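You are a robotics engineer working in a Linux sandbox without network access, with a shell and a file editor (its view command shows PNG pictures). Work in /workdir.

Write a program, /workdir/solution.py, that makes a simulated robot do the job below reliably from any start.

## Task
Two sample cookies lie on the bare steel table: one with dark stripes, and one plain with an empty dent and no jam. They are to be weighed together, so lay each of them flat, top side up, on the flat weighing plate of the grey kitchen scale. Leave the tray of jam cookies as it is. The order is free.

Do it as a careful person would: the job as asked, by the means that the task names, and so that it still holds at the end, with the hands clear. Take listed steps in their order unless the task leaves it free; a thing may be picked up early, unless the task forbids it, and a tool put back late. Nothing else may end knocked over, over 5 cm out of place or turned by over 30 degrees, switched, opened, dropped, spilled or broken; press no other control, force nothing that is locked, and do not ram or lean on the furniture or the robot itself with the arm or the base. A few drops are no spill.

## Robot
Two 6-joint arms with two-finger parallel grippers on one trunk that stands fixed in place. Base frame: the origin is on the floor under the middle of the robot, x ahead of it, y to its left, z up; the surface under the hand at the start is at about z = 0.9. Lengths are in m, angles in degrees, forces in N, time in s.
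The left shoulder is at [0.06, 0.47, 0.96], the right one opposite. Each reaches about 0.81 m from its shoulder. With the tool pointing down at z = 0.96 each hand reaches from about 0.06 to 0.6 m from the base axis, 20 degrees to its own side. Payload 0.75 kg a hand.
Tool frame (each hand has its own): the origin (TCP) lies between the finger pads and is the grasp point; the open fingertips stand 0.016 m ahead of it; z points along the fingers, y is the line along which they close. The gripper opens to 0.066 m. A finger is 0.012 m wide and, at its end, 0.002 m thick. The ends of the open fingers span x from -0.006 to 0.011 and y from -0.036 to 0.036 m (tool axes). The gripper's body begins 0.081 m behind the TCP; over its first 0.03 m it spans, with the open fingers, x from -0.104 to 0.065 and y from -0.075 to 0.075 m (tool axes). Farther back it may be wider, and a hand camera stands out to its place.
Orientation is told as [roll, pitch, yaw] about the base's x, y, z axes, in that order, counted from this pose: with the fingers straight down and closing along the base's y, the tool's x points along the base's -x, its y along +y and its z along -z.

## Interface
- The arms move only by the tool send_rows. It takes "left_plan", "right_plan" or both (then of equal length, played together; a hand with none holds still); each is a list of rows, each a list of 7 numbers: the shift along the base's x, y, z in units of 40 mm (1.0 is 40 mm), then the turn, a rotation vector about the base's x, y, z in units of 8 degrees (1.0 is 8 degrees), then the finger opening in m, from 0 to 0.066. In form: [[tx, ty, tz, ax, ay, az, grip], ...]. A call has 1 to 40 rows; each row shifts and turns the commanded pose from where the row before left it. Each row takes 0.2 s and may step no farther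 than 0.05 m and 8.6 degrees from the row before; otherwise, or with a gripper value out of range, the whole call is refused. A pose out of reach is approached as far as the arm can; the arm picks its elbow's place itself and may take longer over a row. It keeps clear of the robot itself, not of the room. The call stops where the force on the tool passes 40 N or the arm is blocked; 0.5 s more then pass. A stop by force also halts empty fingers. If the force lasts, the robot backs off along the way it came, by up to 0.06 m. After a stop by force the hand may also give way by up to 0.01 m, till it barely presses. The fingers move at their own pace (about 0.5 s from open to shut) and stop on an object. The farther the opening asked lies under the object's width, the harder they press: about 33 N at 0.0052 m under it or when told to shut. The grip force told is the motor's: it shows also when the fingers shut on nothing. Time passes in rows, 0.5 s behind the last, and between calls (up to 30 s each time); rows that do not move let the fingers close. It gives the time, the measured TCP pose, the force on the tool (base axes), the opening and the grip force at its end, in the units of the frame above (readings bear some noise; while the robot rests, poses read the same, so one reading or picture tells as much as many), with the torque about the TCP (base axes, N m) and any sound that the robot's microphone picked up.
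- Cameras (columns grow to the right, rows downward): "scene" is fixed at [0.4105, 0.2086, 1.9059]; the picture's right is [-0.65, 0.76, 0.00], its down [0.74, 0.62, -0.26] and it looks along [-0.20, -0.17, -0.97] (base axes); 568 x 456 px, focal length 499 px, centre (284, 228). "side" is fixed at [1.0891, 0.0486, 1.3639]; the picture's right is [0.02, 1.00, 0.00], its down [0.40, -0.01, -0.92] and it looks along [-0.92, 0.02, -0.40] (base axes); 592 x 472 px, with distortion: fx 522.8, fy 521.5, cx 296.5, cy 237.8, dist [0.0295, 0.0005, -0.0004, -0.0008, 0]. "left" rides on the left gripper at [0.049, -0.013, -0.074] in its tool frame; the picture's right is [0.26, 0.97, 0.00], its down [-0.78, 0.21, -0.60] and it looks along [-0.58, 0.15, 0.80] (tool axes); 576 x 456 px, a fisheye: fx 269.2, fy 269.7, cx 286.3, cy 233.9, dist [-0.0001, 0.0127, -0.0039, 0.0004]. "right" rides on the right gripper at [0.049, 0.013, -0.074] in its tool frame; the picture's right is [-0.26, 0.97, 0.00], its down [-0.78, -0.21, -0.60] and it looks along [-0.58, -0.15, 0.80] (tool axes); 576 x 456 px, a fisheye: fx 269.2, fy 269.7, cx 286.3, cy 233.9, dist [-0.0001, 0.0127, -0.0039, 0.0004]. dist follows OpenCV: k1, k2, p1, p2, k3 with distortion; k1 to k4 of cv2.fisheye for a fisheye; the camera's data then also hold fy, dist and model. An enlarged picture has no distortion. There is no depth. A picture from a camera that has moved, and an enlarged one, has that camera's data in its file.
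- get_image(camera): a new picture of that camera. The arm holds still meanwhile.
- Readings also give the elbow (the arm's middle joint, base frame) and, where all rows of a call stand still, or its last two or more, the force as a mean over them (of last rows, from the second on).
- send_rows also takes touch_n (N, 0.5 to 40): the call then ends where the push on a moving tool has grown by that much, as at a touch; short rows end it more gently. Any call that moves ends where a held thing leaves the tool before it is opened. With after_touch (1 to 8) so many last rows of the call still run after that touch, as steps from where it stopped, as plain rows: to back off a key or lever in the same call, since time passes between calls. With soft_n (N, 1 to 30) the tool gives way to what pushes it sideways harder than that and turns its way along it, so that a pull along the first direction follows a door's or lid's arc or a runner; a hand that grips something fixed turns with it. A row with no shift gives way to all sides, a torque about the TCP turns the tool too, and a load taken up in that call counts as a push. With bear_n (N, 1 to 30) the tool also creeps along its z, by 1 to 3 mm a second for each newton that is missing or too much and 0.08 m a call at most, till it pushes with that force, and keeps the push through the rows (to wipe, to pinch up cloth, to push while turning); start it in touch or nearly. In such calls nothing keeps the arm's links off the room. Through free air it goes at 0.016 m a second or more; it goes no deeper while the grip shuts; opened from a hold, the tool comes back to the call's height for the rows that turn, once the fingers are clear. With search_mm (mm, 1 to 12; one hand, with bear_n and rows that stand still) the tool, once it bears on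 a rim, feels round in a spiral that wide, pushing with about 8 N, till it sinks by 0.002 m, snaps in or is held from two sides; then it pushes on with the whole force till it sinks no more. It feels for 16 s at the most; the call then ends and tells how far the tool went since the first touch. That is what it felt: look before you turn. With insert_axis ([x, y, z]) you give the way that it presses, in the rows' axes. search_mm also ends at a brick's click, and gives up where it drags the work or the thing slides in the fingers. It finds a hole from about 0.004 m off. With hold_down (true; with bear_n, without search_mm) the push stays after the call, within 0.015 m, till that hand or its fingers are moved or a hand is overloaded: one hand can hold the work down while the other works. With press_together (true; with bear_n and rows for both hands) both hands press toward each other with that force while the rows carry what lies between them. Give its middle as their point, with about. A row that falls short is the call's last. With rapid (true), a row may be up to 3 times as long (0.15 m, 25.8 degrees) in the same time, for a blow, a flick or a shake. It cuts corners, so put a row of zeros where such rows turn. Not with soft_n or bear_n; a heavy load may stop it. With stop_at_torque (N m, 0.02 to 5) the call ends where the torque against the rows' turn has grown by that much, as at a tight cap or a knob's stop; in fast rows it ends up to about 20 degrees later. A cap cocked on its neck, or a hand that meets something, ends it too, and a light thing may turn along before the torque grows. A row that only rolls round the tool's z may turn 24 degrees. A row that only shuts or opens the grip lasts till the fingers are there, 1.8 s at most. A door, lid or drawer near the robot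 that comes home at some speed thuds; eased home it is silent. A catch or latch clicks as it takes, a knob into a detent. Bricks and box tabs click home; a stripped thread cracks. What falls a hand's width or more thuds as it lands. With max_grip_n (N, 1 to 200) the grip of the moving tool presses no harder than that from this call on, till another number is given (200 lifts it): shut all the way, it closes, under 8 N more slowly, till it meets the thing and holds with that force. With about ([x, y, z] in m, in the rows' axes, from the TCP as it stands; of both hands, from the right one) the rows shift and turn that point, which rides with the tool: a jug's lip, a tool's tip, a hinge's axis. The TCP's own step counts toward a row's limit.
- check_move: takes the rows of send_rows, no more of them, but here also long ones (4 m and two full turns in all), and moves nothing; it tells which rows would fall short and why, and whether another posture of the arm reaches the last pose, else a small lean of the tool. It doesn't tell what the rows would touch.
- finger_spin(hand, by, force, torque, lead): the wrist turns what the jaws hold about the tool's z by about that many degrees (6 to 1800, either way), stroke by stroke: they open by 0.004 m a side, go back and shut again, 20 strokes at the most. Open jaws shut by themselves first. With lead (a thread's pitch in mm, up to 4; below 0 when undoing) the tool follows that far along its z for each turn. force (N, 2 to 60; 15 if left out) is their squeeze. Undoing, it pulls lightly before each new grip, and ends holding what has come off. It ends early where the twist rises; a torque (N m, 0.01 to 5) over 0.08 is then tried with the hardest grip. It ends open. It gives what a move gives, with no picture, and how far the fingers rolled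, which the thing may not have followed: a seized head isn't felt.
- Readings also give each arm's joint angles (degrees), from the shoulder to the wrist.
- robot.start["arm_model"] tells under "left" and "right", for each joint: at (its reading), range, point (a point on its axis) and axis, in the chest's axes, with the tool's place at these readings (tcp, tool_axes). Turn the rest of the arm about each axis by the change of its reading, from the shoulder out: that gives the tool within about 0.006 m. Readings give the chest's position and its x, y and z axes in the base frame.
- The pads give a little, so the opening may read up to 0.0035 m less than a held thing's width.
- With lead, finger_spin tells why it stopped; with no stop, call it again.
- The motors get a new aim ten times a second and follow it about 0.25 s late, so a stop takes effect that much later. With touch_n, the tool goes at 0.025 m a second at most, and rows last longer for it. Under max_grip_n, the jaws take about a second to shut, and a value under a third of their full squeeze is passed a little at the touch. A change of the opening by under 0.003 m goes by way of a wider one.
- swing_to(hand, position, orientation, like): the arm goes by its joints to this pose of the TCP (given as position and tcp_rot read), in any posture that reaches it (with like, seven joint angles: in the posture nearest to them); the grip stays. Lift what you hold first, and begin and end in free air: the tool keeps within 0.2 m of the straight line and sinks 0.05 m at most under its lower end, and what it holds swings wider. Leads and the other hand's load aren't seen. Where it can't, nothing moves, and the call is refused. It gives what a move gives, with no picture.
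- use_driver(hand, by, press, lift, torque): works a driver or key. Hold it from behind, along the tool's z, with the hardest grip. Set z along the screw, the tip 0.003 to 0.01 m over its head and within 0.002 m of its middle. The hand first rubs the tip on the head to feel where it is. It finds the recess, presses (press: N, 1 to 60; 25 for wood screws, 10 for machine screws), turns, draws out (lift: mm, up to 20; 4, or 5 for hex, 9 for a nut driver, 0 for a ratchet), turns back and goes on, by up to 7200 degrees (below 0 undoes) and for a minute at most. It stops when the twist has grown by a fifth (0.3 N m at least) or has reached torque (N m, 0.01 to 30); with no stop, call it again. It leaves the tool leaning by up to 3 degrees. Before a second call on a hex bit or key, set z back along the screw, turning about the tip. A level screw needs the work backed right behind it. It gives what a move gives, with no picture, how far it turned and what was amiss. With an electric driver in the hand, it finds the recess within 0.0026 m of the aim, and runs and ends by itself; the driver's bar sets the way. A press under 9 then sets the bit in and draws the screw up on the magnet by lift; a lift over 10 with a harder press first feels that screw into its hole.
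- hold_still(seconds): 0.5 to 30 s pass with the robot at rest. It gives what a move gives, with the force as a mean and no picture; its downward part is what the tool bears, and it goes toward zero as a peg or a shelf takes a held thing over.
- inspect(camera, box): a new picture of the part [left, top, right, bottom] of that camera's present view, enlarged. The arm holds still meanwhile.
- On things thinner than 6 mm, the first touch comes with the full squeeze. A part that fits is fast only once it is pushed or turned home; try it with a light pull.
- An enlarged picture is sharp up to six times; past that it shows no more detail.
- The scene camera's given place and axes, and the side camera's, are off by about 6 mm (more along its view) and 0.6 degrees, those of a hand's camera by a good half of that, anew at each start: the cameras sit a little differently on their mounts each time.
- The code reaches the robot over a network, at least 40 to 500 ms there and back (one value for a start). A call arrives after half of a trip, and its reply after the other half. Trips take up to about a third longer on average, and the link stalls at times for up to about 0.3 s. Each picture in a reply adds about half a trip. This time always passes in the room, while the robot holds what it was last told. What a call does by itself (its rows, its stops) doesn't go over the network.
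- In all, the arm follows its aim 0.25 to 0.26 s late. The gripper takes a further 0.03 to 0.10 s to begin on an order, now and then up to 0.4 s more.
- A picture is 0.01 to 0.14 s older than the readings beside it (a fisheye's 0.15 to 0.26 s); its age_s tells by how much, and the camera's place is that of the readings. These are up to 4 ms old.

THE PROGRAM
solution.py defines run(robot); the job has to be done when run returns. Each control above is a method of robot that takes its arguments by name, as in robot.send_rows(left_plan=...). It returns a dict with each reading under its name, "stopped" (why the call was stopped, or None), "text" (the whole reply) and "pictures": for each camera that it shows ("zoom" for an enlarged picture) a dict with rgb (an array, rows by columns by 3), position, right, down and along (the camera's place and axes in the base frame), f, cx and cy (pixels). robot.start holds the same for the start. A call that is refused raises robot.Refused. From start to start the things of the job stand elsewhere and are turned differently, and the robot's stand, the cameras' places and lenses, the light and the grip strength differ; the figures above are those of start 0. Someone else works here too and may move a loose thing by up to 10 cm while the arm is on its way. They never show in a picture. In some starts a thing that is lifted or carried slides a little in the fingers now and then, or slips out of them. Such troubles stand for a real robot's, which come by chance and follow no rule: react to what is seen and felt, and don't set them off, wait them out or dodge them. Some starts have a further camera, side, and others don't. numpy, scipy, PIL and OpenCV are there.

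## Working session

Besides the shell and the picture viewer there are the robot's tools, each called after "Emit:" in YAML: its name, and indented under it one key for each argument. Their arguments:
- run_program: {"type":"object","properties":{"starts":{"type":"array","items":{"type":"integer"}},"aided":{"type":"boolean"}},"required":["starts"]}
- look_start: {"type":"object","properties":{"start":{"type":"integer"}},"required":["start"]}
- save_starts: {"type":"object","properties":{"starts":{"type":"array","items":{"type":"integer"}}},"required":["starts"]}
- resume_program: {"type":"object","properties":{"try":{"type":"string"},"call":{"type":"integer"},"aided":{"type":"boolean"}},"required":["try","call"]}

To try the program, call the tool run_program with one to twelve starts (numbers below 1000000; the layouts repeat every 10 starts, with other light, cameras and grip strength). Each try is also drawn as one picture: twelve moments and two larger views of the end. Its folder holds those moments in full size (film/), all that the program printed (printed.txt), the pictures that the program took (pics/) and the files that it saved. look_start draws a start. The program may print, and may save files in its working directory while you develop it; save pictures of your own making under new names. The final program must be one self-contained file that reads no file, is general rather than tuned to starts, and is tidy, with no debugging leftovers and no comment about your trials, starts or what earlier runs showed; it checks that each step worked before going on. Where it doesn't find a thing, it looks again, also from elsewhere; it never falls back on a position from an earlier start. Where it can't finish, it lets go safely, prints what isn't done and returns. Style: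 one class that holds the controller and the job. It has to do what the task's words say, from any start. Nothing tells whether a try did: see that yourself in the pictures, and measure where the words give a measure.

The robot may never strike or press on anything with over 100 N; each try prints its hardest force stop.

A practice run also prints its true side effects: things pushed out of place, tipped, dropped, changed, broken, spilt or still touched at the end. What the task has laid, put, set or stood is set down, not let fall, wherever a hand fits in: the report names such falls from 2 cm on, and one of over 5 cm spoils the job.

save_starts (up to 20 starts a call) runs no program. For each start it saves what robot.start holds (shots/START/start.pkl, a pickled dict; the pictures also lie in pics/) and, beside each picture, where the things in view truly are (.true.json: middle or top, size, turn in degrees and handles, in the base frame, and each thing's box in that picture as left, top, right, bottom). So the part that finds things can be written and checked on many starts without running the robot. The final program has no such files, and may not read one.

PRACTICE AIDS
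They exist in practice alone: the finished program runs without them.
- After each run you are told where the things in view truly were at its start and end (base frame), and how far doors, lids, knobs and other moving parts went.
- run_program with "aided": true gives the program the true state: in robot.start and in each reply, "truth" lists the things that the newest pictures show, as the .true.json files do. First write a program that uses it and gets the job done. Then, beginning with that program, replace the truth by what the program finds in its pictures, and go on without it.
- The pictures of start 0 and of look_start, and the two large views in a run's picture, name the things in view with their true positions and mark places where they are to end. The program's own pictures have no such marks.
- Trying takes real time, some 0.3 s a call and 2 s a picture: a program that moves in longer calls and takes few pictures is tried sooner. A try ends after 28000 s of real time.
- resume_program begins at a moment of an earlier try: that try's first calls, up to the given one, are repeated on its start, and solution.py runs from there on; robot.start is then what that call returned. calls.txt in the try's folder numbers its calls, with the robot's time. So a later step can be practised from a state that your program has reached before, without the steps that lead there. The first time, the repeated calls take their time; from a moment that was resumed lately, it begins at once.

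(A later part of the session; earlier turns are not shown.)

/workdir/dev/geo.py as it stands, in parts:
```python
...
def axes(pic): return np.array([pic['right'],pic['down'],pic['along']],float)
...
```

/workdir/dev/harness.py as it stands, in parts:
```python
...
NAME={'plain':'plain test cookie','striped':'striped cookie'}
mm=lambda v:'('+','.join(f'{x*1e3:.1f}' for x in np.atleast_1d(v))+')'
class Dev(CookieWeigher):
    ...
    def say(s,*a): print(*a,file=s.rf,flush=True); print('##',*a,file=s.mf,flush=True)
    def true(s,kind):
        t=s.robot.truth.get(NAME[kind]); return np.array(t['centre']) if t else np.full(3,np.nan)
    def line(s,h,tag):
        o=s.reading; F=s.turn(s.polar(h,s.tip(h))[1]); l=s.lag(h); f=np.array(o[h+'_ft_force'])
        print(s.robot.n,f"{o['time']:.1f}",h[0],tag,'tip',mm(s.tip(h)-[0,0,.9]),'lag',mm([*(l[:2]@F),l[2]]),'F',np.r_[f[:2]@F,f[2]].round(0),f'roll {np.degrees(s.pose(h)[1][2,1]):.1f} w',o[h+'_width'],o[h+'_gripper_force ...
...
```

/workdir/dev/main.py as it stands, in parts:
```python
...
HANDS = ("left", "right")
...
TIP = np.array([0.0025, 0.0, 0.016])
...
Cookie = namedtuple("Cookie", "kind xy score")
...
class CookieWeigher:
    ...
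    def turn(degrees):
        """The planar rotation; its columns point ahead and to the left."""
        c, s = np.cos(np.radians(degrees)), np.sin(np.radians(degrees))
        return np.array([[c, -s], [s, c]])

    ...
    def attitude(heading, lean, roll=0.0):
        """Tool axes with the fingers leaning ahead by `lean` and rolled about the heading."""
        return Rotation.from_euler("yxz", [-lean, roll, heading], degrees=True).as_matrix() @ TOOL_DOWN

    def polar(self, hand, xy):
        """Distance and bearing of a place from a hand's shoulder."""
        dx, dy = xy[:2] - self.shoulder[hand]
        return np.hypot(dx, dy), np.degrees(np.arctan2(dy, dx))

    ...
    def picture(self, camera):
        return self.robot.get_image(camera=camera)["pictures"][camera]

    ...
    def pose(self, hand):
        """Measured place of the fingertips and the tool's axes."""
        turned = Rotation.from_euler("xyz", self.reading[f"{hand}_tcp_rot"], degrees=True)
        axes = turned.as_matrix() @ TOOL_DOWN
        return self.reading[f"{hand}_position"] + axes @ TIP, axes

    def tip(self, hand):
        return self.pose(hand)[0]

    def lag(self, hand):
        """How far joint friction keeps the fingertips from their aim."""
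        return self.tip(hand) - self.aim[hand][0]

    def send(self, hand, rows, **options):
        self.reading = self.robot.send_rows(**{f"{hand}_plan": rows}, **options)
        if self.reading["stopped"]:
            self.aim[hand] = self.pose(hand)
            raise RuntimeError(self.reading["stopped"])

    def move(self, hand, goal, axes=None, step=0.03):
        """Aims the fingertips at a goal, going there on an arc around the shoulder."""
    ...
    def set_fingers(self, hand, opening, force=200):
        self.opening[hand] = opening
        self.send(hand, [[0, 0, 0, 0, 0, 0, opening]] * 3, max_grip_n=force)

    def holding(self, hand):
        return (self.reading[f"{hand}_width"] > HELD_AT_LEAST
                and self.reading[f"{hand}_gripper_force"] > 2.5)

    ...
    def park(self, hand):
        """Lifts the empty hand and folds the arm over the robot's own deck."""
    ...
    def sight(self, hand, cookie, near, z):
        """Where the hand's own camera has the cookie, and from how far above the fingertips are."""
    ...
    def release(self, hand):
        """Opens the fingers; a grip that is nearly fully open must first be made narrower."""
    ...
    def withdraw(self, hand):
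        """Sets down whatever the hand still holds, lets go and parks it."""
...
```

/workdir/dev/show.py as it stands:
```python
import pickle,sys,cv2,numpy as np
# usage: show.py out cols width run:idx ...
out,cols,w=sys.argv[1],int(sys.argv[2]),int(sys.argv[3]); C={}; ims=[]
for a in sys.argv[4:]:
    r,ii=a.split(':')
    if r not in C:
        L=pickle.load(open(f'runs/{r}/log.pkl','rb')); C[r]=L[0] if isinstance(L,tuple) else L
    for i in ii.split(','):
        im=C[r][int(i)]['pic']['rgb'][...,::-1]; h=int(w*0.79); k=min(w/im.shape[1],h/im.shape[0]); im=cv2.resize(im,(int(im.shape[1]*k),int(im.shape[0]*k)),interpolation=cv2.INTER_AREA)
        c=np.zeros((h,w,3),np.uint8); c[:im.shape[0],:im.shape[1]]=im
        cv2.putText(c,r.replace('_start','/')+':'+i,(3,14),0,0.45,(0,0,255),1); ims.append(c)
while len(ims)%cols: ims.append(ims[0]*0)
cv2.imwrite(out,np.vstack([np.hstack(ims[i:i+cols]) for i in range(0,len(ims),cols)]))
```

```bash
cd /workdir && cut -c1-260 runs/011_start1/moves.txt; python dev/show.py dev/v_a2.png 1 700 011_start1:1
```

```text
1 2.8 l mv tip (153.3,216.3,142.2) lag (0.3,0.9,2.2) F [12.  2.  7.] roll -0.9 w 0.0658 0.1
2 6.1 r mv tip (358.9,-200.1,122.7) lag (-0.9,0.7,2.7) F [6. 0. 5.] roll 1.5 w 0.066 0.1
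5 10.2 r mv tip (419.2,-419.4,37.0) lag (-0.7,0.7,-3.0) F [14.  1.  0.] roll 0.9 w 0.066 0.1
6 11.7 r mv tip (418.6,-420.7,15.9) lag (-1.5,-0.5,7.9) F [1. 2. 7.] roll 0.8 w 0.066 0.0
7 12.9 r bear1 tip (419.2,-420.4,14.1) lag (-0.9,-0.3,6.1) F [-0. -0.  7.] roll 0.8 w 0.066 0.2
8 14.1 r after tip (419.0,-420.4,13.8) lag (-1.1,-0.2,5.8) F [0. 0. 8.] roll 0.8 w 0.066 0.1
9 15.8 r bear1 tip (419.3,-420.6,12.5) lag (-0.7,-0.5,4.5) F [-0.  0.  7.] roll 0.8 w 0.066 0.0
10 16.9 r after tip (419.1,-420.6,12.2) lag (-0.9,-0.5,4.2) F [-0.  0.  6.] roll 0.8 w 0.066 0.1
11 19.6 r bear1 tip (384.1,-420.9,4.2) lag (-35.7,4.5,-3.8) F [14. -2.  2.] roll 1.2 w 0.0659 0.0
12 20.6 r after tip (383.8,-420.9,4.2) lag (-36.0,4.5,-3.8) F [14. -2.  3.] roll 1.2 w 0.0656 0.2
13 23.4 r bear2 tip (416.7,-420.0,4.3) lag (-3.2,0.5,-3.7) F [-13.   1.   1.] roll 0.8 w 0.0659 0.1
14 24.5 r after tip (417.8,-419.8,4.3) lag (-2.2,0.5,-3.7) F [-11.   1.   1.] roll 0.8 w 0.0659 0.1
15 27.2 r bear4 tip (398.2,-420.1,4.4) lag (-21.5,3.1,-3.6) F [20. -3. 14.] roll 1.5 w 0.0657 0.0
16 28.3 r after tip (397.8,-420.1,4.4) lag (-22.0,3.1,-3.6) F [19. -4. 13.] roll 1.4 w 0.0657 0.1
17 31.0 r bear4 tip (417.5,-419.5,5.0) lag (-2.4,0.9,-3.0) F [-12.   0.  -2.] roll 0.8 w 0.0661 0.0
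18 32.1 r after tip (417.9,-419.7,4.9) lag (-2.1,0.6,-3.1) F [-11.   1.  -2.] roll 0.8 w 0.0661 0.1
19 33.4 r up tip (419.0,-419.3,54.8) lag (-0.9,0.8,46.8) F [ 2. -1. -8.] roll 1.0 w 0.0661 0.0
```

View /workdir/dev/v_a2.png

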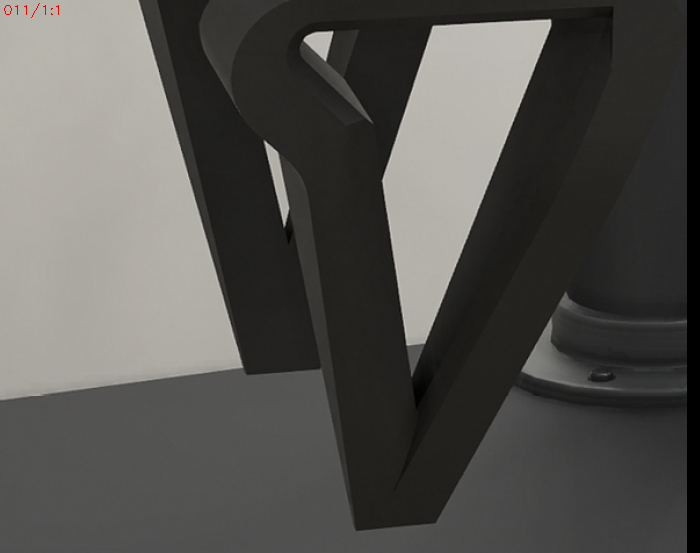

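```bash
cd /workdir && cat > dev/e2.py <<'E'

def bear(d,h,shift,n,force=1.5):
    d.send(h,[[*map(float,np.r_[shift,0]/n/0.04),0,0,0,d.opening[h]]]*n,bear_n=force)
    d.aim[h]=(d.tip(h),d.aim[h][1]); d.line(h,'bear')
def trial(d,h,kind,home,roll,sense,lean,dz,op=0.063,gn=15):
    c=d.true(kind)[:2]; head=d.polar(h,c)[1]; ahead,left=d.turn(head).T; ax=d.attitude(head,lean,roll)
    d.opening[h]=0.055; d.move(h,[*(c-0.01*ahead),0.97],ax); d.opening[h]=op
    d.move(h,[*(c-0.0*ahead),0.935],ax)
    place,_=d.sight(h,Cookie(kind,c,1),c,0.911); place=place-left*np.radians(roll)*0.03
    p=place-sense*0.045*ahead
    d.move(h,[*p,0.94]); d.move(h,[*p,0.905],step=0.01)
    bear(d,h,np.zeros(2),5,3); bear(d,h,np.zeros(2),3,3); zt=d.tip(h)[2]
    if dz==0: bear(d,h,place+sense*0.004*ahead-d.tip(h)[:2],10)
    else:
        d.move(h,[*(p-sense*0.02*ahead),zt+0.03]); d.move(h,[*(p-sense*0.02*ahead),zt+dz+0.004]-d.lag(h)*0,step=0.01)
        for b in (0.05,0.04,0.028,0.012,-0.004): d.move(h,[*(place-sense*b*ahead),zt+dz]-d.lag(h),step=0.005)
    d.set_fingers(h,0.0,gn); w1=d.reading[h+'_width']; z1=d.tip(h)[2]; t0=d.aim[h][0].copy(); res='ok'
    try:
        d.move(h,t0+[0,0,0.035],step=0.01); d.move(h,t0+[*(0.03*left),0.035],step=0.015); d.move(h,t0+[*(-0.03*left),0.035],step=0.015)
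        d.move(h,[*(home-sense*0.015*ahead),t0[2]+0.035],step=0.015)
        d.picture(h); t=d.robot.truth[NAME[kind]]; off=np.array(t['centre'])-d.tip(h); res+=f" off {mm([*(off[:2]@d.turn(head)),off[2]])} tilt {t['tilt']} w {d.reading[h+'_width']}"
        if d.holding(h): d.move(h,[*d.aim[h][0][:2],z1+0.006],step=0.01); bear(d,h,np.zeros(2),6,3)
        else: res='MISS'
    except RuntimeError as e: res='LOST '+str(e)[:50]
    d.release(h); d.move(h,d.aim[h][0]+[*(-sense*0.012*ahead),0.06],step=0.01); d.picture(h)
    d.say(h[0],'push' if sense>0 else 'pull',f'L{lean} op{op} F{gn} zt{mm(zt-.9)} h{mm(z1-zt)} w {w1}',res)
def run(robot):
    d=Dev(robot)
    try:
        for h in HANDS: d.park(h)
        d.picture('scene')
        for h,kind,roll,home in (('right','plain',2.0,[0.384,-0.227]),('left','striped',3.2,[0.40,0.24])):
            for a in [(s,l,z) for s,l in ((-1,20),(1,15),(1,3),(-1,10)) for z in (0,0.003,0.006)]:
                try: trial(d,h,kind,np.array(home),roll,*a)
                except RuntimeError as e: d.say('ERR',a,str(e)[:80]); d.withdraw(h); d.picture('scene')
            d.park(h)
    finally: pickle.dump((d.robot.log,d.ev),open('log.pkl','wb'))
E
cat dev/main.py dev/harness.py dev/e2.py > solution.py
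```

```text
(no output)
```

Emit:
run_program:
  starts: [1]
  aided: true

```text
start 1: the program ran to its end; ended at 718 s after 524 calls; force stops 0; side effects: none; picture: runs/012_start1/film.png
truly, at the start (base frame, m): striped cookie middle [0.424, 0.185, 0.91], turned 165.0 degrees; kitchen scale pan top [0.408, 0.0, 0.918], turned -90.0 degrees; plain test cookie middle [0.384, -0.227, 0.91], turned -58.0 degrees; kitchen scale tare button middle [0.304, -0.055, 0.919], slid to -0.0 (shut 0.0, open 0.002); kitchen scale middle [0.39, 0.0, 0.909], turned -90.0 degrees; jam cookie middle [0.598, -0.159, 0.913], turned -45.0 degrees; jam cookie middle [0.608, -0.059, 0.913], turned -63.0 degrees; jam cookie middle [0.61, -0.267, 0.913], turned 56.0 degrees; jam cookie middle [0.604, 0.048, 0.913], turned -115.0 degrees; jam cookie middle [0.608, 0.159, 0.913], turned 128.0 degrees; jam cookie middle [0.705, -0.14, 0.913], turned 58.0 degrees; jam cookie middle [0.61, 0.245, 0.912], turned 18.0 degrees; jam cookie middle [0.714, -0.057, 0.913], turned 158.0 degrees; jam cookie middle [0.717, -0.263, 0.913], turned -165.0 degrees
truly, at the end (base frame, m): striped cookie middle [0.359, 0.276, 0.91], turned 173.0 degrees; kitchen scale pan top [0.408, 0.0, 0.918], turned -90.0 degrees; plain test cookie middle [0.359, -0.251, 0.91], turned -59.0 degrees; kitchen scale tare button middle [0.304, -0.055, 0.919], slid to -0.0 (shut 0.0, open 0.002); kitchen scale middle [0.39, 0.0, 0.909], turned -90.0 degrees
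truly, parts that move: kitchen scale tare button slides from 0 (shut) to 2 (open) mm: -0 at the start, -0 to -0 on the way, -0 at the end
```

```bash
cd /workdir && cat runs/012_start1/res.txt
```

```text
r pull L20 op0.063 F15 zt(5.1) h(-0.2) w 0.0621 ok off (-20.2,-1.2,5.3) tilt 1 w 0.0619
r pull L20 op0.063 F15 zt(5.1) h(4.4) w 0.0617 ok off (-18.2,-1.0,0.5) tilt 1 w 0.0617
r pull L20 op0.063 F15 zt(4.9) h(7.5) w 0.062 ok off (-16.8,-0.7,-2.2) tilt 2 w 0.0619
r push L15 op0.063 F15 zt(4.2) h(0.4) w 0.0618 ok off (15.5,-1.8,4.9) tilt 2 w 0.0618
r push L15 op0.063 F15 zt(4.0) h(3.3) w 0.0617 ok off (16.5,-1.4,2.6) tilt 1 w 0.0617
r push L15 op0.063 F15 zt(4.0) h(6.9) w 0.0588 LOST stopped in row 4 (right hand): the held thing left
r push L3 op0.063 F15 zt(2.4) h(0.1) w 0.0622 ok off (16.0,-3.2,7.0) tilt 2 w 0.0622
r push L3 op0.063 F15 zt(2.2) h(2.4) w 0.0617 ok off (16.8,-3.5,4.5) tilt 2 w 0.0617
r push L3 op0.063 F15 zt(2.2) h(5.7) w 0.0619 ok off (15.9,-3.5,1.1) tilt 2 w 0.0619
r pull L10 op0.063 F15 zt(3.5) h(0.0) w 0.0619 ok off (-18.5,-2.5,5.8) tilt 0 w 0.0618
r pull L10 op0.063 F15 zt(3.5) h(2.6) w 0.0619 ok off (-18.3,-2.8,3.6) tilt 1 w 0.0619
r pull L10 op0.063 F15 zt(3.7) h(8.0) w 0.0606 LOST stopped in row 4 (right hand): the held thing left
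ERR (-1, 20, 0) stopped in row 1 (left hand): the held thing left the tool; the commanded pose i
l pull L20 op0.063 F15 zt(4.7) h(1.5) w 0.0616 ok off (-21.2,3.4,4.8) tilt 1 w 0.0618
l pull L20 op0.063 F15 zt(4.9) h(8.5) w 0.0 MISS
l push L15 op0.063 F15 zt(3.7) h(1.5) w 0.0618 ok off (13.3,1.7,5.9) tilt 0 w 0.0618
l push L15 op0.063 F15 zt(3.9) h(2.7) w 0.0615 ok off (13.3,2.5,2.8) tilt 2 w 0.0615
l push L15 op0.063 F15 zt(3.7) h(8.5) w 0.0 MISS
l push L3 op0.063 F15 zt(0.7) h(-0.1) w 0.0621 ok off (16.4,0.6,8.6) tilt 2 w 0.062
l push L3 op0.063 F15 zt(0.7) h(3.6) w 0.0585 ok off (19.0,1.1,5.0) tilt 2 w 0.058
l push L3 op0.063 F15 zt(1.0) h(6.1) w 0.0552 LOST stopped in row 4 (left hand): the held thing left 
l pull L10 op0.063 F15 zt(2.3) h(-0.8) w 0.0 MISS
l pull L10 op0.063 F15 zt(2.2) h(0.6) w 0.0616 ok off (-22.9,1.9,7.0) tilt 2 w 0.0617
l pull L10 op0.063 F15 zt(2.0) h(7.7) w 0.0009 MISS
```

```bash
cd /workdir && grep -B11 "ERR" runs/012_start1/moves.txt | cut -c1-170; grep -B16 "l pull L10 op0.063 F15 zt(2.3)" runs/012_start1/moves.txt | head -10| cut -c1-170;  grep -B18 "r pull L20 op0.063 F15 zt(5.1) h(-0.2" runs/012_start1/moves.txt | cut -c1-170; python -c "
import pickle
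L,_=pickle.load(open('runs/012_start1/log.pkl','rb'))
print([(i,l['truth']['striped cookie']['centre'][:2]) for i,l in enumerate(L) if l['cam']=='left'][:4])
print([(i,l['truth']['striped cookie']['centre'][:2]) for i,l in enumerate(L) if l['cam']=='left'][-12:])"
```

```text
## r pull L10 op0.063 F15 zt(3.7) h(8.0) w 0.0606 LOST stopped in row 4 (right hand): the held thing left
268 358.1 r mv tip (154.8,-212.2,134.1) lag (4.7,-0.9,-5.9) F [11.  0.  3.] roll 0.2 w 0.0655 0.0
269 361.0 l mv tip (408.8,192.7,72.6) lag (-6.7,-3.3,2.6) F [-14.   0.  -2.] roll 2.2 w 0.0549 0.1
270 362.1 l mv tip (421.0,185.6,43.9) lag (-2.7,-1.4,8.9) F [2. 0. 6.] roll 2.2 w 0.063 0.1
## sight (427.0,184.0) (32.9)
272 363.5 l mv tip (455.5,159.1,41.6) lag (-7.3,-0.4,1.6) F [-18.   1.  -3.] roll 2.3 w 0.063 0.0
273 365.0 l mv tip (459.2,156.2,12.2) lag (-2.5,-0.4,7.2) F [ 3. -0.  8.] roll 2.3 w 0.063 0.1
274 366.7 l bear tip (459.8,155.5,6.6) lag (0.0,0.0,0.0) F [ 2. -1.  6.] roll 2.3 w 0.063 0.1
275 368.0 l bear tip (460.7,155.0,3.5) lag (0.0,0.0,0.0) F [-5. -0.  9.] roll 2.3 w 0.0631 0.1
276 370.7 l bear tip (430.7,178.7,3.6) lag (0.0,0.0,0.0) F [22. -1. 10.] roll 1.8 w 0.0627 0.1
277 374.5 l grip tip (424.4,175.9,3.3) lag (0.0,0.0,0.0) F [ 6. -0.  2.] roll 1.7 w 0.0113 0.1 stopped in row 1 (left hand): the held thing left the tool; the commanded p
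## ERR (-1, 20, 0) stopped in row 1 (left hand): the held thing left the tool; the commanded pose i
## l push L3 op0.063 F15 zt(1.0) h(6.1) w 0.0552 LOST stopped in row 4 (left hand): the held thing left 
459 625.8 l mv tip (427.8,224.0,69.4) lag (-3.7,0.4,-0.6) F [-9. -0. -2.] roll 3.4 w 0.0553 0.1
460 626.9 l mv tip (440.3,215.7,42.4) lag (1.2,0.5,7.4) F [ 3. -1.  6.] roll 3.3 w 0.0631 0.1
## sight (442.0,216.0) (31.4)
462 628.3 l mv tip (475.9,191.6,40.8) lag (-3.2,0.3,0.8) F [-18.  -0.  -4.] roll 3.4 w 0.0631 0.0
463 629.8 l mv tip (479.1,189.4,10.2) lag (0.6,0.2,5.2) F [ 2. -2.  6.] roll 3.4 w 0.0631 0.0
464 631.5 l bear tip (480.4,189.2,3.7) lag (0.0,0.0,0.0) F [ 4. -0.  6.] roll 3.3 w 0.0631 0.0
465 632.8 l bear tip (480.7,189.2,2.3) lag (0.0,0.0,0.0) F [ 3. -1. 15.] roll 3.4 w 0.0631 0.2
466 635.5 l bear tip (442.3,216.1,2.4) lag (0.0,0.0,0.0) F [22. -0.  9.] roll 3.1 w 0.0632 0.0
467 639.4 l grip tip (437.8,215.6,1.5) lag (-3.4,-2.9,-0.9) F [ 7. -3.  3.] roll 2.9 w 0.0 7.4
2 5.7 r mv tip (154.8,-215.1,142.1) lag (1.9,-1.9,2.1) F [11. -1.  4.] roll 1.0 w 0.066 0.1
4 8.7 r mv tip (371.8,-235.1,72.4) lag (-4.6,0.8,2.4) F [-8.  1. -0.] roll 2.8 w 0.0552 0.1
5 9.7 r mv tip (383.2,-227.8,42.6) lag (-1.2,-0.1,7.6) F [1. 1. 6.] roll 2.7 w 0.0631 0.1
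## sight (382.0,-227.0) (31.6)
7 11.2 r mv tip (415.4,-204.9,42.4) lag (-5.0,-1.3,2.4) F [-12.  -0.  -3.] roll 2.9 w 0.0631 0.0
8 12.7 r mv tip (417.9,-203.2,12.0) lag (-2.0,-1.5,7.0) F [3. 0. 6.] roll 2.8 w 0.0631 0.0
9 14.4 r bear tip (419.1,-202.4,6.3) lag (0.0,0.0,0.0) F [ 1. -1.  6.] roll 2.8 w 0.0631 0.1
10 15.7 r bear tip (419.6,-202.1,5.1) lag (0.0,0.0,0.0) F [-6. -1.  9.] roll 2.8 w 0.063 0.4
11 18.4 r bear tip (386.2,-224.1,5.0) lag (0.0,0.0,0.0) F [16. -2.  9.] roll 2.3 w 0.063 0.3
12 19.9 r grip tip (386.1,-224.8,4.9) lag (-0.5,-0.5,-0.1) F [14.  0.  7.] roll 2.3 w 0.0621 14.4
13 21.4 r mv tip (377.1,-229.8,20.2) lag (-10.7,1.0,-19.8) F [ 1. -0. -9.] roll 3.1 w 0.0619 14.9
14 22.7 r mv tip (359.6,-207.6,21.2) lag (-11.4,0.1,-18.8) F [ 1. -1. -7.] roll 3.0 w 0.0619 15.2
15 24.4 r mv tip (394.3,-251.3,23.9) lag (-10.1,2.7,-16.1) F [-2.  1. -8.] roll 3.1 w 0.0619 15.1
16 25.7 r mv tip (388.5,-222.9,32.7) lag (-9.0,0.6,-7.3) F [-13.   1.  -3.] roll 3.1 w 0.0619 14.3
18 27.3 r mv tip (389.8,-221.5,8.6) lag (-7.1,1.0,-2.3) F [1. 1. 7.] roll 3.0 w 0.0619 14.4
19 29.2 r bear tip (391.1,-220.4,5.1) lag (0.0,0.0,0.0) F [-3.  1. 11.] roll 3.0 w 0.0619 14.3
20 30.5 r grip tip (390.5,-219.3,5.4) lag (0.2,1.2,0.3) F [-7.  2.  7.] roll 3.1 w 0.0655 0.0
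21 32.6 r mv tip (398.6,-214.8,45.2) lag (-2.6,-0.1,-19.8) F [ 1. -1. -9.] roll 3.1 w 0.0659 0.0
## r pull L20 op0.063 F15 zt(5.1) h(-0.2) w 0.0621 ok off (-20.2,-1.2,5.3) tilt 1 w 0.0619
[(35, [0.424, 0.185]), (37, [0.39, 0.209]), (38, [0.393, 0.247]), (39, [0.399, 0.243])]
[(57, [0.404, 0.238]), (58, [0.404, 0.238]), (59, [0.439, 0.216]), (60, [0.439, 0.216]), (61, [0.397, 0.248]), (62, [0.397, 0.248]), (63, [0.397, 0.248]), (64, [0.392, 0.248]), (65, [0.397, 0.245]), (66, [0.397, 0.245]), (67, [0.359, 0.276]), (68, [0.359, 0.276])]
```

```bash
cd /workdir && cat > dev/e3.py <<'E'

def run(robot):
    d=Dev(robot)
    try:
        for h in HANDS: d.park(h)
        for h,p in (('right',[0.45,-0.42]),('left',[0.48,0.50])):
          p=np.array(p); head=d.polar(h,p)[1]; F=d.turn(head); still=[[0,0,0,0,0,0,0.066]]
          def st():
              o=d.reading; A=d.pose(h)[1]
              return f"[z{(d.tip(h)[2]-.9)*1e3:.1f} r{np.degrees(A[2,1]):.1f} l{np.degrees(np.arccos(-A[2,2])):.0f} F{o[h+'_ft_force'][2]:.0f} T{np.array(o[h+'_ft_torque'][:2])@F[:,0]:.2f}]"
          for roll,bn,sn in ((-3,8,5),(8,8,5),(-3,15,3),(8,15,3),(-3,15,15),(-2,15,0),(0,15,0),(2,15,0),(4,15,0),(6,15,0)):
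            ax=d.attitude(head,20,roll); out=f'{h[0]} roll {roll} bear {bn} soft {sn} '
            try:
                d.move(h,[*p,0.94],ax); d.move(h,[*p,0.903],step=0.01); out+=st()
                d.send(h,still*5,bear_n=4); out+=st()
                for i in range(2 if sn else 1):
                    d.send(h,still*10,bear_n=bn,**(dict(soft_n=sn) if sn else {})); out+=st()
                d.send(h,[[0,0,0.3,0,0,0,0.066]]*3)
            except Exception as e: out+=str(e)[:80]
            d.aim[h]=d.pose(h); d.say(out)
          d.park(h)
    finally: pickle.dump((d.robot.log,d.ev),open('log.pkl','wb'))
E
cat dev/main.py dev/harness.py dev/e3.py > solution.py
```

```text
(no output)
```

Emit:
run_program:
  starts: [1]
  aided: true

```text
start 1: the program ran to its end; ended at 216 s after 116 calls; force stops 0; side effects: none; picture: runs/013_start1/film.png
truly, at the start (base frame, m): striped cookie middle [0.424, 0.185, 0.91], turned 165.0 degrees; kitchen scale pan top [0.408, 0.0, 0.918], turned -90.0 degrees; plain test cookie middle [0.384, -0.227, 0.91], turned -58.0 degrees; kitchen scale tare button middle [0.304, -0.055, 0.919], slid to -0.0 (shut 0.0, open 0.002); kitchen scale middle [0.39, 0.0, 0.909], turned -90.0 degrees; jam cookie middle [0.598, -0.159, 0.913], turned -45.0 degrees; jam cookie middle [0.608, -0.059, 0.913], turned -63.0 degrees; jam cookie middle [0.61, -0.267, 0.913], turned 56.0 degrees; jam cookie middle [0.604, 0.048, 0.913], turned -115.0 degrees; jam cookie middle [0.608, 0.159, 0.913], turned 128.0 degrees; jam cookie middle [0.705, -0.14, 0.913], turned 58.0 degrees; jam cookie middle [0.61, 0.245, 0.912], turned 18.0 degrees; jam cookie middle [0.714, -0.057, 0.913], turned 158.0 degrees; jam cookie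 middle [0.717, -0.263, 0.913], turned -165.0 degrees
truly, at the end (base frame, m): striped cookie middle [0.424, 0.185, 0.91], turned 165.0 degrees; kitchen scale pan top [0.408, 0.0, 0.918], turned -90.0 degrees; plain test cookie middle [0.384, -0.227, 0.91], turned -58.0 degrees; kitchen scale tare button middle [0.304, -0.055, 0.919], slid to -0.0 (shut 0.0, open 0.002); kitchen scale middle [0.39, 0.0, 0.909], turned -90.0 degrees
truly, parts that move: kitchen scale tare button slides from 0 (shut) to 2 (open) mm: -0 at the start, -0 to -0 on the way, -0 at the end
```

```bash
cd /workdir && cat runs/013_start1/res.txt
```

```text
r roll -3 bear 8 soft 5 [z10.4 r-2.1 l20 F7 T0.06][z5.2 r-2.1 l20 F12 T0.27][z5.1 r-2.2 l20 F13 T0.33][z5.1 r-2.2 l20 F14 T0.41]
r roll 8 bear 8 soft 5 [z18.7 r8.0 l24 F7 T-0.00][z11.8 r8.0 l23 F6 T0.02][z7.9 r7.6 l24 F12 T-0.26][z7.8 r7.6 l24 F14 T-0.30]
r roll -3 bear 15 soft 3 [z19.5 r-3.0 l22 F6 T0.08][z12.2 r-3.1 l22 F6 T0.04][z5.3 r-2.1 l22 F17 T0.45][z4.6 r-0.1 l23 F15 T0.45]
r roll 8 bear 15 soft 3 [z20.6 r7.8 l24 F6 T0.01][z12.4 r7.8 l23 F6 T-0.01][z6.1 r5.7 l23 F20 T-0.45][z4.3 r3.1 l22 F20 T-0.47]
r roll -3 bear 15 soft 15 [z20.6 r-3.1 l22 F6 T0.06][z13.0 r-3.1 l22 F6 T0.02][z6.0 r-3.3 l23 F20 T0.59][z5.9 r-3.3 l23 F22 T0.66]
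r roll -2 bear 15 soft 0 [z21.6 r-1.8 l22 F6 T0.07][z14.3 r-1.8 l22 F7 T0.03][z5.4 r-2.1 l23 F20 T0.59]
r roll 0 bear 15 soft 0 [z20.6 r0.0 l22 F7 T-0.03][z13.1 r0.0 l22 F6 T-0.02][z4.5 r-0.2 l23 F21 T0.61]
r roll 2 bear 15 soft 0 [z22.0 r2.0 l22 F7 T-0.04][z14.2 r2.0 l22 F6 T-0.03][z3.8 r1.7 l23 F19 T0.55]
r roll 4 bear 15 soft 0 [z19.6 r3.7 l22 F7 T-0.02][z12.3 r3.8 l22 F6 T-0.07][z5.0 r4.0 l23 F23 T-0.61]
r roll 6 bear 15 soft 0 [z20.9 r5.9 l23 F7 T-0.00][z13.5 r5.9 l22 F5 T0.02][z6.4 r6.1 l23 F20 T-0.65]
l roll -3 bear 8 soft 5 [z11.7 r-3.9 l21 F8 T0.03][z6.3 r-3.9 l21 F12 T0.21][z6.2 r-3.9 l21 F14 T0.44][z6.2 r-3.9 l21 F17 T0.51]
l roll 8 bear 8 soft 5 [z23.9 r8.1 l24 F8 T-0.03][z15.8 r8.1 l24 F7 T-0.02][z9.4 r8.2 l24 F13 T-0.39][z9.3 r8.2 l24 F16 T-0.41]
l roll -3 bear 15 soft 3 [z25.4 r-3.1 l22 F7 T0.06][z17.9 r-3.1 l22 F7 T0.07][z5.5 r-2.4 l23 F21 T0.46][z4.9 r-0.8 l23 F16 T0.46]
l roll 8 bear 15 soft 3 [z18.3 r7.7 l23 F8 T-0.01][z11.5 r7.7 l23 F7 T0.05][z7.5 r6.3 l23 F22 T-0.42][z5.6 r3.6 l22 F20 T-0.51]
l roll -3 bear 15 soft 15 [z19.3 r-3.0 l22 F6 T0.09][z11.2 r-3.0 l22 F7 T0.02][z5.9 r-3.1 l23 F22 T0.61][z5.9 r-3.1 l23 F23 T0.61]
l roll -2 bear 15 soft 0 [z22.5 r-1.8 l22 F8 T0.08][z15.0 r-1.8 l22 F7 T0.06][z5.3 r-2.0 l23 F22 T0.55]
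l roll 0 bear 15 soft 0 [z23.6 r-0.1 l22 F7 T-0.03][z16.2 r0.0 l22 F7 T-0.07][z4.2 r-0.3 l23 F21 T0.57]
l roll 2 bear 15 soft 0 [z22.3 r1.8 l22 F7 T-0.09][z14.5 r1.8 l22 F6 T-0.08][z4.7 r2.3 l23 F22 T-0.79]
l roll 4 bear 15 soft 0 [z22.2 r3.9 l23 F8 T-0.05][z15.1 r3.9 l22 F7 T-0.05][z6.1 r4.1 l23 F20 T-0.59]
l roll 6 bear 15 soft 0 [z22.2 r5.7 l23 F8 T-0.02][z13.6 r5.7 l23 F8 T-0.02][z7.5 r5.9 l23 F23 T-0.60]
```

```bash
cd /workdir && cat > dev/e4.py <<'E'

def bear(d,h,force,n,shift=np.zeros(2),axes=None):
    p,a0=d.aim[h]; axes=a0 if axes is None else axes
    spin=Rotation.from_matrix(axes@a0.T).as_rotvec(degrees=True); s=np.r_[shift,0]-(axes-a0)@TIP
    m=max(1,int(np.linalg.norm(shift)/0.005))
    d.send(h,[np.r_[s/m/0.04,spin/m/8,d.opening[h]].tolist()]*m+[[0,0,0,0,0,0,d.opening[h]]]*n,bear_n=force,insert_axis=[0,0,-1])
    d.aim[h]=(np.r_[p[:2]+shift,d.tip(h)[2]-0.0008*d.reading[h+'_ft_force'][2]],axes); d.line(h,'bear')
def level(d,h,p,head,lean):
    roll=0; d.move(h,[*p,0.945],d.attitude(head,lean)); d.move(h,[*p,0.903],step=0.01); bear(d,h,5,4); out=''
    for step in (4,2,1,0.5):
        bear(d,h,9,5,axes=d.attitude(head,lean,roll))
        T=np.array(d.reading[h+'_ft_torque'][:2])@d.turn(head)[:,0]; out+=f" r{roll:.1f}:T{T:.2f},F{d.reading[h+'_ft_force'][2]:.0f},z{(d.tip(h)[2]-.9)*1e3:.1f}"
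        roll+=step*np.clip(T/0.2,-1,1)
    d.say('level',h,out,round(roll,1)); d.move(h,[*p,0.95]); return roll
def trial(d,h,kind,home,roll,sense,lean,gn,op=0.063):
    c=d.true(kind)[:2]; head=d.polar(h,c)[1]+8; ahead,left=d.turn(head).T; ax=d.attitude(head,lean,roll)
    d.opening[h]=0.055; d.move(h,[*(c-0.01*ahead),0.97],ax); d.opening[h]=op
    d.move(h,[*(c-0.0*ahead),0.935],ax)
    place,_=d.sight(h,Cookie(kind,c,1),c,0.911); place=place-left*np.radians(roll)*0.03
    p=place-sense*0.045*ahead
    d.move(h,[*p,0.94]); d.move(h,[*p,0.903],step=0.01)
    bear(d,h,3,6); zt=d.tip(h)[2]
    if sense>0: bear(d,h,2,0,place+0.006*ahead-d.tip(h)[:2]+0.003*ahead)
    else:
        d.move(h,[*p,zt+0.002])
        for b in (0.035,0.025,0.012,-0.002): d.move(h,[*(place-sense*b*ahead),zt+0.003]-d.lag(h),step=0.005)
    zg=d.tip(h)[2]; bear(d,h,2,4)
    d.set_fingers(h,0.0,gn); w1=d.reading[h+'_width']; z1=d.tip(h)[2]; t0=d.tip(h); res='ok'
    try:
        d.move(h,t0+[0,0,0.035],step=0.01); d.move(h,t0+[*(0.05*left),0.035],step=0.015); d.move(h,t0+[*(-0.05*left),0.035],step=0.015)
        head=d.polar(h,home)[1]-8
        d.move(h,[*(home-sense*0.015*ahead),t0[2]+0.035],d.attitude(head,lean,roll),step=0.015)
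        d.picture(h); t=d.robot.truth[NAME[kind]]; off=np.array(t['centre'])-d.tip(h); res+=f" off {mm([*(off[:2]@d.turn(head)),off[2]])} tilt {t['tilt']} w {d.reading[h+'_width']}"
        if d.holding(h): d.move(h,[*d.aim[h][0][:2],z1-0.002],step=0.01); bear(d,h,2,6)
        else: res='MISS'
    except RuntimeError as e: res='LOST '+str(e)[:18]
    d.release(h); d.move(h,d.aim[h][0]+[*(-sense*0.012*ahead),0.06],step=0.01); d.picture(h)
    d.say(h[0],'push' if sense>0 else 'pull',f'L{lean} F{gn} zt{mm(zt-.9)} g{mm(zg-zt)} h{mm(z1-zt)} w {w1}',res)
def run(robot):
    d=Dev(robot)
    try:
        for h in HANDS: d.park(h)
        d.picture('scene')
        for h,kind,home,lp in (('right','plain',[0.44,-0.27],[0.47,-0.44]),('left','striped',[0.44,0.31],[0.5,0.5])):
            roll=level(d,h,np.array(lp),d.polar(h,np.array(lp))[1],15)
            for a in [(s,l,f) for _ in range(5) for s,l in ((1,14),(-1,20)) for f in (7,15)]:
                try: trial(d,h,kind,np.array(home),roll,*a)
                except RuntimeError as e: d.say('ERR',a,str(e)[:60]); d.withdraw(h); d.picture('scene')
            d.park(h)
    finally: pickle.dump((d.robot.log,d.ev),open('log.pkl','wb'))
E
cat dev/main.py dev/harness.py dev/e4.py > solution.py
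```

```text
(no output)
```

Emit:
run_program:
  starts: [5,6,3]
  aided: true

```text
start 5: the program crashed; ended at 373 s after 241 calls; force stops 9, the hardest at 40 N; side effects: none; picture: runs/014_start5/film.png
truly, at the start (base frame, m): striped cookie middle [0.454, 0.326, 0.91], turned 10.0 degrees; kitchen scale pan top [0.458, 0.05, 0.918], turned -90.0 degrees; plain test cookie middle [0.526, -0.129, 0.91], turned 114.0 degrees; kitchen scale tare button middle [0.354, -0.005, 0.919], slid to -0.0 (shut 0.0, open 0.002); kitchen scale middle [0.44, 0.05, 0.909], turned -90.0 degrees; jam cookie middle [0.658, 0.209, 0.913], turned 128.0 degrees; jam cookie middle [0.654, 0.098, 0.913], turned -115.0 degrees; jam cookie middle [0.648, -0.109, 0.913], turned -45.0 degrees; jam cookie middle [0.658, -0.009, 0.913], turned -63.0 degrees; jam cookie middle [0.66, 0.295, 0.912], turned 18.0 degrees; jam cookie middle [0.66, -0.217, 0.913], turned 56.0 degrees
truly, at the end (base frame, m): striped cookie middle [0.454, 0.326, 0.91], turned 10.0 degrees; kitchen scale pan top [0.459, 0.059, 0.918], turned -80.0 degrees; plain test cookie middle [0.573, -0.035, 0.91], turned 100.0 degrees; jam cookie middle [0.668, -0.098, 0.913], turned -48.0 degrees; jam cookie middle [0.682, 0.007, 0.913], turned -63.0 degrees; kitchen scale middle [0.441, 0.055, 0.909], turned -80.0 degrees; kitchen scale tare button middle [0.366, -0.014, 0.919], slid to -0.0 (shut 0.0, open 0.002); jam cookie middle [0.678, -0.199, 0.913], turned 61.0 degrees; jam cookie middle [0.68, 0.115, 0.913], turned -116.0 degrees; jam cookie middle [0.779, -0.074, 0.913], turned 57.0 degrees; jam cookie middle [0.789, 0.009, 0.913], turned 157.0 degrees; jam cookie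 middle [0.787, -0.199, 0.913], turned -165.0 degrees; jam cookie middle [0.787, 0.11, 0.913], turned -6.0 degrees; jam cookie middle [0.686, 0.226, 0.913], turned 127.0 degrees; paper tray liner middle [0.839, 0.065, 0.903], its own corners [[0.643, 0.368, 0.903], [0.633, -0.232, 0.903], [1.035, -0.239, 0.903], [1.045, 0.361, 0.903]], 100% lying open; cookie tray middle [0.843, 0.066, 0.912], turned -91.0 degrees
truly, parts that move: kitchen scale tare button slides from 0 (shut) to 2 (open) mm: -0 at the start, -0 to -0 on the way, -0 at the end
 the right hand fell short of its goal
Withdrawing the right hand: the right hand fell short of its goal
Withdrawing the right hand: the right hand fell short of its goal
Withdrawing the right hand: the right hand fell short of its goal
Withdrawing the right hand: the right hand fell short of its goal
Withdrawing the right hand: the right hand fell short of its goal
Withdrawing the right hand: the right hand fell short of its goal
Withdrawing the right hand: the right hand fell short of its goal
Withdrawing the right hand: the right hand fell short of its goal
Withdrawing the right hand: the right hand fell short of its goal
Withdrawing the right hand: the right hand fell short of its goal
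Withdrawing the right hand: the right hand fell short of its goal
Withdrawing the right hand: the right hand fell short of its goal
Withdrawing the right hand: the right hand fell short of its goal
Withdrawing the right hand: the right hand fell short of its goal
Withdrawing the right hand: the right hand fell short of its goal
Withdrawing the right hand: the right hand fell short of its goal
Withdrawing the right hand: the right hand fell short of its goal
Withdrawing the right hand: the right hand fell short of its goal
Withdrawing the right hand: the right hand fell short of its goal
Withdrawing the right hand: the right hand fell short of its goal
Withdrawing the right hand: the right hand fell short of its goal
Withdrawing the right hand: the right hand fell short of its goal
Withdrawing the right hand: the right hand fell short of its goal
Withdrawing the right hand: the right hand fell short of its goal
Withdrawing the right hand: the right hand fell short of its goal
Withdrawing the right hand: the right hand fell short of its goal
Traceback (most recent call last):
  File "solution.py", line 667, in run
    d.park(h)
    ~~~~~~^^^
  File "solution.py", line 338, in park
    self.move(hand, [*back, TABLE_Z + 0.1], step=0.02)
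    ~~~~~~~~~^^^^^^^^^^^^^^^^^^^^^^^^^^^^^^^^^^^^^^^^^
  File "solution.py", line 582, in move
    try: return super().move(h,*a,**k)
                ~~~~~~~~~~~~^^^^^^^^^^
  File "solution.py", line 310, in move
    raise RuntimeError(f"the {hand} hand fell short of its goal")
RuntimeError: the right hand fell short of its goal

start 6: the program ran to its end; ended at 987 s after 698 calls; force stops 11, the hardest at 55 N; side effects: cookie r1 on the floor; picture: runs/014_start6/film.png
truly, at the start (base frame, m): striped cookie middle [0.298, 0.286, 0.91], turned -135.0 degrees; kitchen scale pan top [0.408, 0.0, 0.918], turned -90.0 degrees; plain test cookie middle [0.347, -0.165, 0.91], turned 141.0 degrees; kitchen scale tare button middle [0.304, -0.055, 0.919], slid to -0.0 (shut 0.0, open 0.002); kitchen scale middle [0.39, 0.0, 0.909], turned -90.0 degrees; jam cookie middle [0.608, 0.159, 0.913], turned 128.0 degrees; jam cookie middle [0.61, 0.245, 0.912], turned 18.0 degrees; jam cookie middle [0.604, 0.048, 0.913], turned -115.0 degrees; jam cookie middle [0.608, -0.059, 0.913], turned -63.0 degrees; jam cookie middle [0.598, -0.159, 0.913], turned -45.0 degrees; jam cookie middle [0.706, 0.153, 0.913], turned 180.0 degrees; jam cookie middle [0.61, -0.267, 0.913], turned 56.0 degrees; jam cookie middle [0.716, 0.251, 0.913], turned -85.0 degrees; jam cookie middle [0.71, 0.044, 0.913], turned -5.0 degrees
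truly, at the end (base frame, m): striped cookie middle [0.408, 0.186, 0.01], turned -37.0 degrees; kitchen scale pan top [0.404, 0.007, 0.918], turned -87.0 degrees; plain test cookie middle [0.388, -0.299, 0.91], turned 37.0 degrees; kitchen scale tare button middle [0.304, -0.054, 0.919], slid to -0.0 (shut 0.0, open 0.002); kitchen scale middle [0.386, 0.006, 0.909], turned -87.0 degrees
truly, parts that move: kitchen scale tare button slides from 0 (shut) to 2 (open) mm: -0 at the start, -0 to -0 on the way, -0 at the end

start 3: the program ran to its end; ended at 1038 s after 691 calls; force stops 1, the hardest at 40 N; side effects: none; picture: runs/014_start3/film.png
truly, at the start (base frame, m): striped cookie middle [0.366, 0.32, 0.91], turned 134.0 degrees; kitchen scale pan top [0.458, 0.0, 0.918], turned -90.0 degrees; plain test cookie middle [0.405, -0.325, 0.91], turned 167.0 degrees; kitchen scale tare button middle [0.354, -0.055, 0.919], slid to -0.0 (shut 0.0, open 0.002); kitchen scale middle [0.44, 0.0, 0.909], turned -90.0 degrees; jam cookie middle [0.648, -0.159, 0.913], turned -45.0 degrees; jam cookie middle [0.658, -0.059, 0.913], turned -63.0 degrees; jam cookie middle [0.66, -0.267, 0.913], turned 56.0 degrees; jam cookie middle [0.654, 0.048, 0.913], turned -115.0 degrees; jam cookie middle [0.658, 0.159, 0.913], turned 128.0 degrees; jam cookie middle [0.66, 0.245, 0.912], turned 18.0 degrees
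truly, at the end (base frame, m): striped cookie middle [0.405, 0.322, 0.91], turned 84.0 degrees; kitchen scale pan top [0.458, 0.0, 0.918], turned -90.0 degrees; plain test cookie middle [0.314, -0.38, 0.91], turned 162.0 degrees; kitchen scale tare button middle [0.354, -0.055, 0.919], slid to -0.0 (shut 0.0, open 0.002); kitchen scale middle [0.44, 0.0, 0.909], turned -90.0 degrees
truly, parts that move: kitchen scale tare button slides from 0 (shut) to 2 (open) mm: -0 at the start, -0 to -0 on the way, -0 at the end
```

```bash
cd /workdir && cat > dev/st4.py <<'E'
import sys,glob,re,collections
for f in sorted(glob.glob(f'runs/{sys.argv[1]}_*/res.txt')):
    print(f); G=collections.defaultdict(list)
    for l in open(f):
        p=l.split()
        if p[0] in('level','ERR'): print(' ',l.strip()); continue
        w=float(p[8])*1e3; s=f'{w:.0f}'
        if p[9]!='ok': s+=p[9]+p[6]
        else:
            if abs(float(p[-1])*1e3-w)>0.8: s+=f'>{float(p[-1])*1e3:.0f}'
            if int(p[-3])>4: s+=f't{p[-3]}'
        G[' '.join(p[:4])].append(s)
    for k,v in G.items(): print(' ',k,*v)
E
python dev/st4.py 014
```

```text
runs/014_start3/res.txt
  level right  r0.0:T0.50,F14,z19.0 r4.0:T0.41,F14,z16.2 r6.0:T0.44,F16,z14.7 r7.0:T0.49,F17,z13.9 7.5
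  level left  r0.0:T-0.32,F12,z3.8 r-4.0:T0.62,F17,z3.2 r-2.0:T-0.53,F13,z2.9 r-3.0:T-0.08,F16,z2.7 -3.2
  ERR (1, 14, 7) stopped in row 5 (left hand): the force on the tool passed i
  ERR (-1, 20, 15) stopped in row 1 (left hand): the held thing left the tool;
  r push L14 F7 57LOSTh(-0.5) 62LOSTh(-0.2) 60LOSTh(0.2) 60LOSTh(0.2) 60LOSTh(-0.3)
  r push L14 F15 61LOSTh(-0.3) 61LOSTh(-0.0) 61LOSTh(-0.3) 61LOSTh(0.1) 62LOSTh(-0.1)
  r pull L20 F7 61LOSTh(2.8) 62LOSTh(3.3) 62LOSTh(3.4) 62LOSTh(2.9) 62LOSTh(2.9)
  r pull L20 F15 61LOSTh(3.0) 61LOSTh(3.3) 61LOSTh(2.7) 61LOSTh(3.2) 61LOSTh(3.6)
  l push L14 F15 0MISSh(0.0) 57 0MISSh(-0.4) 0MISSh(-0.8) 0MISSh(-0.3)
  l pull L20 F7 60LOSTh(3.9) 0MISSh(1.8) 0MISSh(1.2) 0MISSh(-0.2) 0MISSh(1.0)
  l pull L20 F15 62 60 0MISSh(2.4) 61LOSTh(1.2)
  l push L14 F7 0MISSh(-0.5) 58 0MISSh(-3.5) 62
runs/014_start5/res.txt
  level right  r0.0:T-0.42,F14,z4.7 r-4.0:T0.12,F19,z3.0 r-2.8:T-0.60,F16,z3.4 r-3.8:T-0.37,F16,z3.2 -4.3
  ERR (1, 14, 15) stopped in row 11 (right hand): the force on the tool passed
  ERR (-1, 20, 7) stopped in row 4 (right hand): the force on the tool passed
  ERR (-1, 20, 15) stopped in row 2 (right hand): the force on the tool passed
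  ERR (1, 14, 7) stopped in row 10 (right hand): the force on the tool passed
  ERR (-1, 20, 7) stopped in row 1 (right hand): the force on the tool passed
  ERR (-1, 20, 15) the right hand fell short of its goal
  ERR (1, 14, 7) stopped in row 9 (right hand): the force on the tool passed
  ERR (1, 14, 15) the right hand fell short of its goal
  ERR (-1, 20, 7) the right hand fell short of its goal
  ERR (-1, 20, 15) the right hand fell short of its goal
  ERR (1, 14, 7) stopped in row 11 (right hand): the force on the tool passed
  ERR (-1, 20, 7) the right hand fell short of its goal
  ERR (-1, 20, 15) the right hand fell short of its goal
  ERR (1, 14, 7) the right hand fell short of its goal
  ERR (-1, 20, 7) the right hand fell short of its goal
  ERR (-1, 20, 15) the right hand fell short of its goal
  r push L14 F7 33LOSTh(-0.3)
  r push L14 F15 64LOSTh(0.6) 64LOSTh(0.8) 60LOSTh(0.7)
runs/014_start6/res.txt
  level right  r0.0:T0.36,F17,z1.3 r4.0:T-0.67,F19,z0.0 r2.0:T0.56,F15,z0.7 r3.0:T0.38,F16,z0.4 3.5
  ERR (1, 14, 7) stopped in row 6 (right hand): the force on the tool passed
  level left  r0.0:T-0.37,F15,z3.9 r-4.0:T0.66,F19,z5.7 r-2.0:T0.38,F18,z4.6 r-1.0:T0.43,F19,z3.9 -0.5
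  ERR (1, 14, 7) stopped in row 4 (left hand): the force on the tool passed i
  ERR (1, 14, 15) stopped in row 5 (left hand): the force on the tool passed i
  ERR (1, 14, 7) stopped in row 5 (left hand): the force on the tool passed i
  ERR (1, 14, 15) stopped in row 6 (left hand): the force on the tool passed i
  ERR (1, 14, 7) stopped in row 5 (left hand): the force on the tool passed i
  ERR (1, 14, 15) stopped in row 6 (left hand): the force on the tool passed i
  ERR (1, 14, 7) stopped in row 4 (left hand): the force on the tool passed i
  ERR (1, 14, 15) stopped in row 4 (left hand): the force on the tool passed i
  ERR (1, 14, 7) stopped in row 9 (left hand): the force on the tool passed i
  ERR (1, 14, 15) stopped in row 8 (left hand): the force on the tool passed i
  ERR (-1, 20, 15) the striped cookie is not under the hand
  r push L14 F15 62>59 0MISSh(-0.8) 63>56t23 0MISSh(-1.4) 0MISSh(-0.8)
  r pull L20 F7 62LOSTh(1.6) 0MISSh(0.7) 62 63 62
  r pull L20 F15 62 0MISSh(0.2) 0MISSh(2.3) 62 0MISSh(1.9)
  r push L14 F7 14MISSh(-0.8) 0MISSh(-3.8) 62 11MISSh(-1.2)
  l pull L20 F7 62LOSTh(2.1) 62 62LOSTh(1.3) 0MISSh(0.9) 0MISSh(-1.1)
  l pull L20 F15 0MISSh(1.8) 0MISSh(1.5) 0MISSh(1.2) 61LOSTh(1.1)
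```

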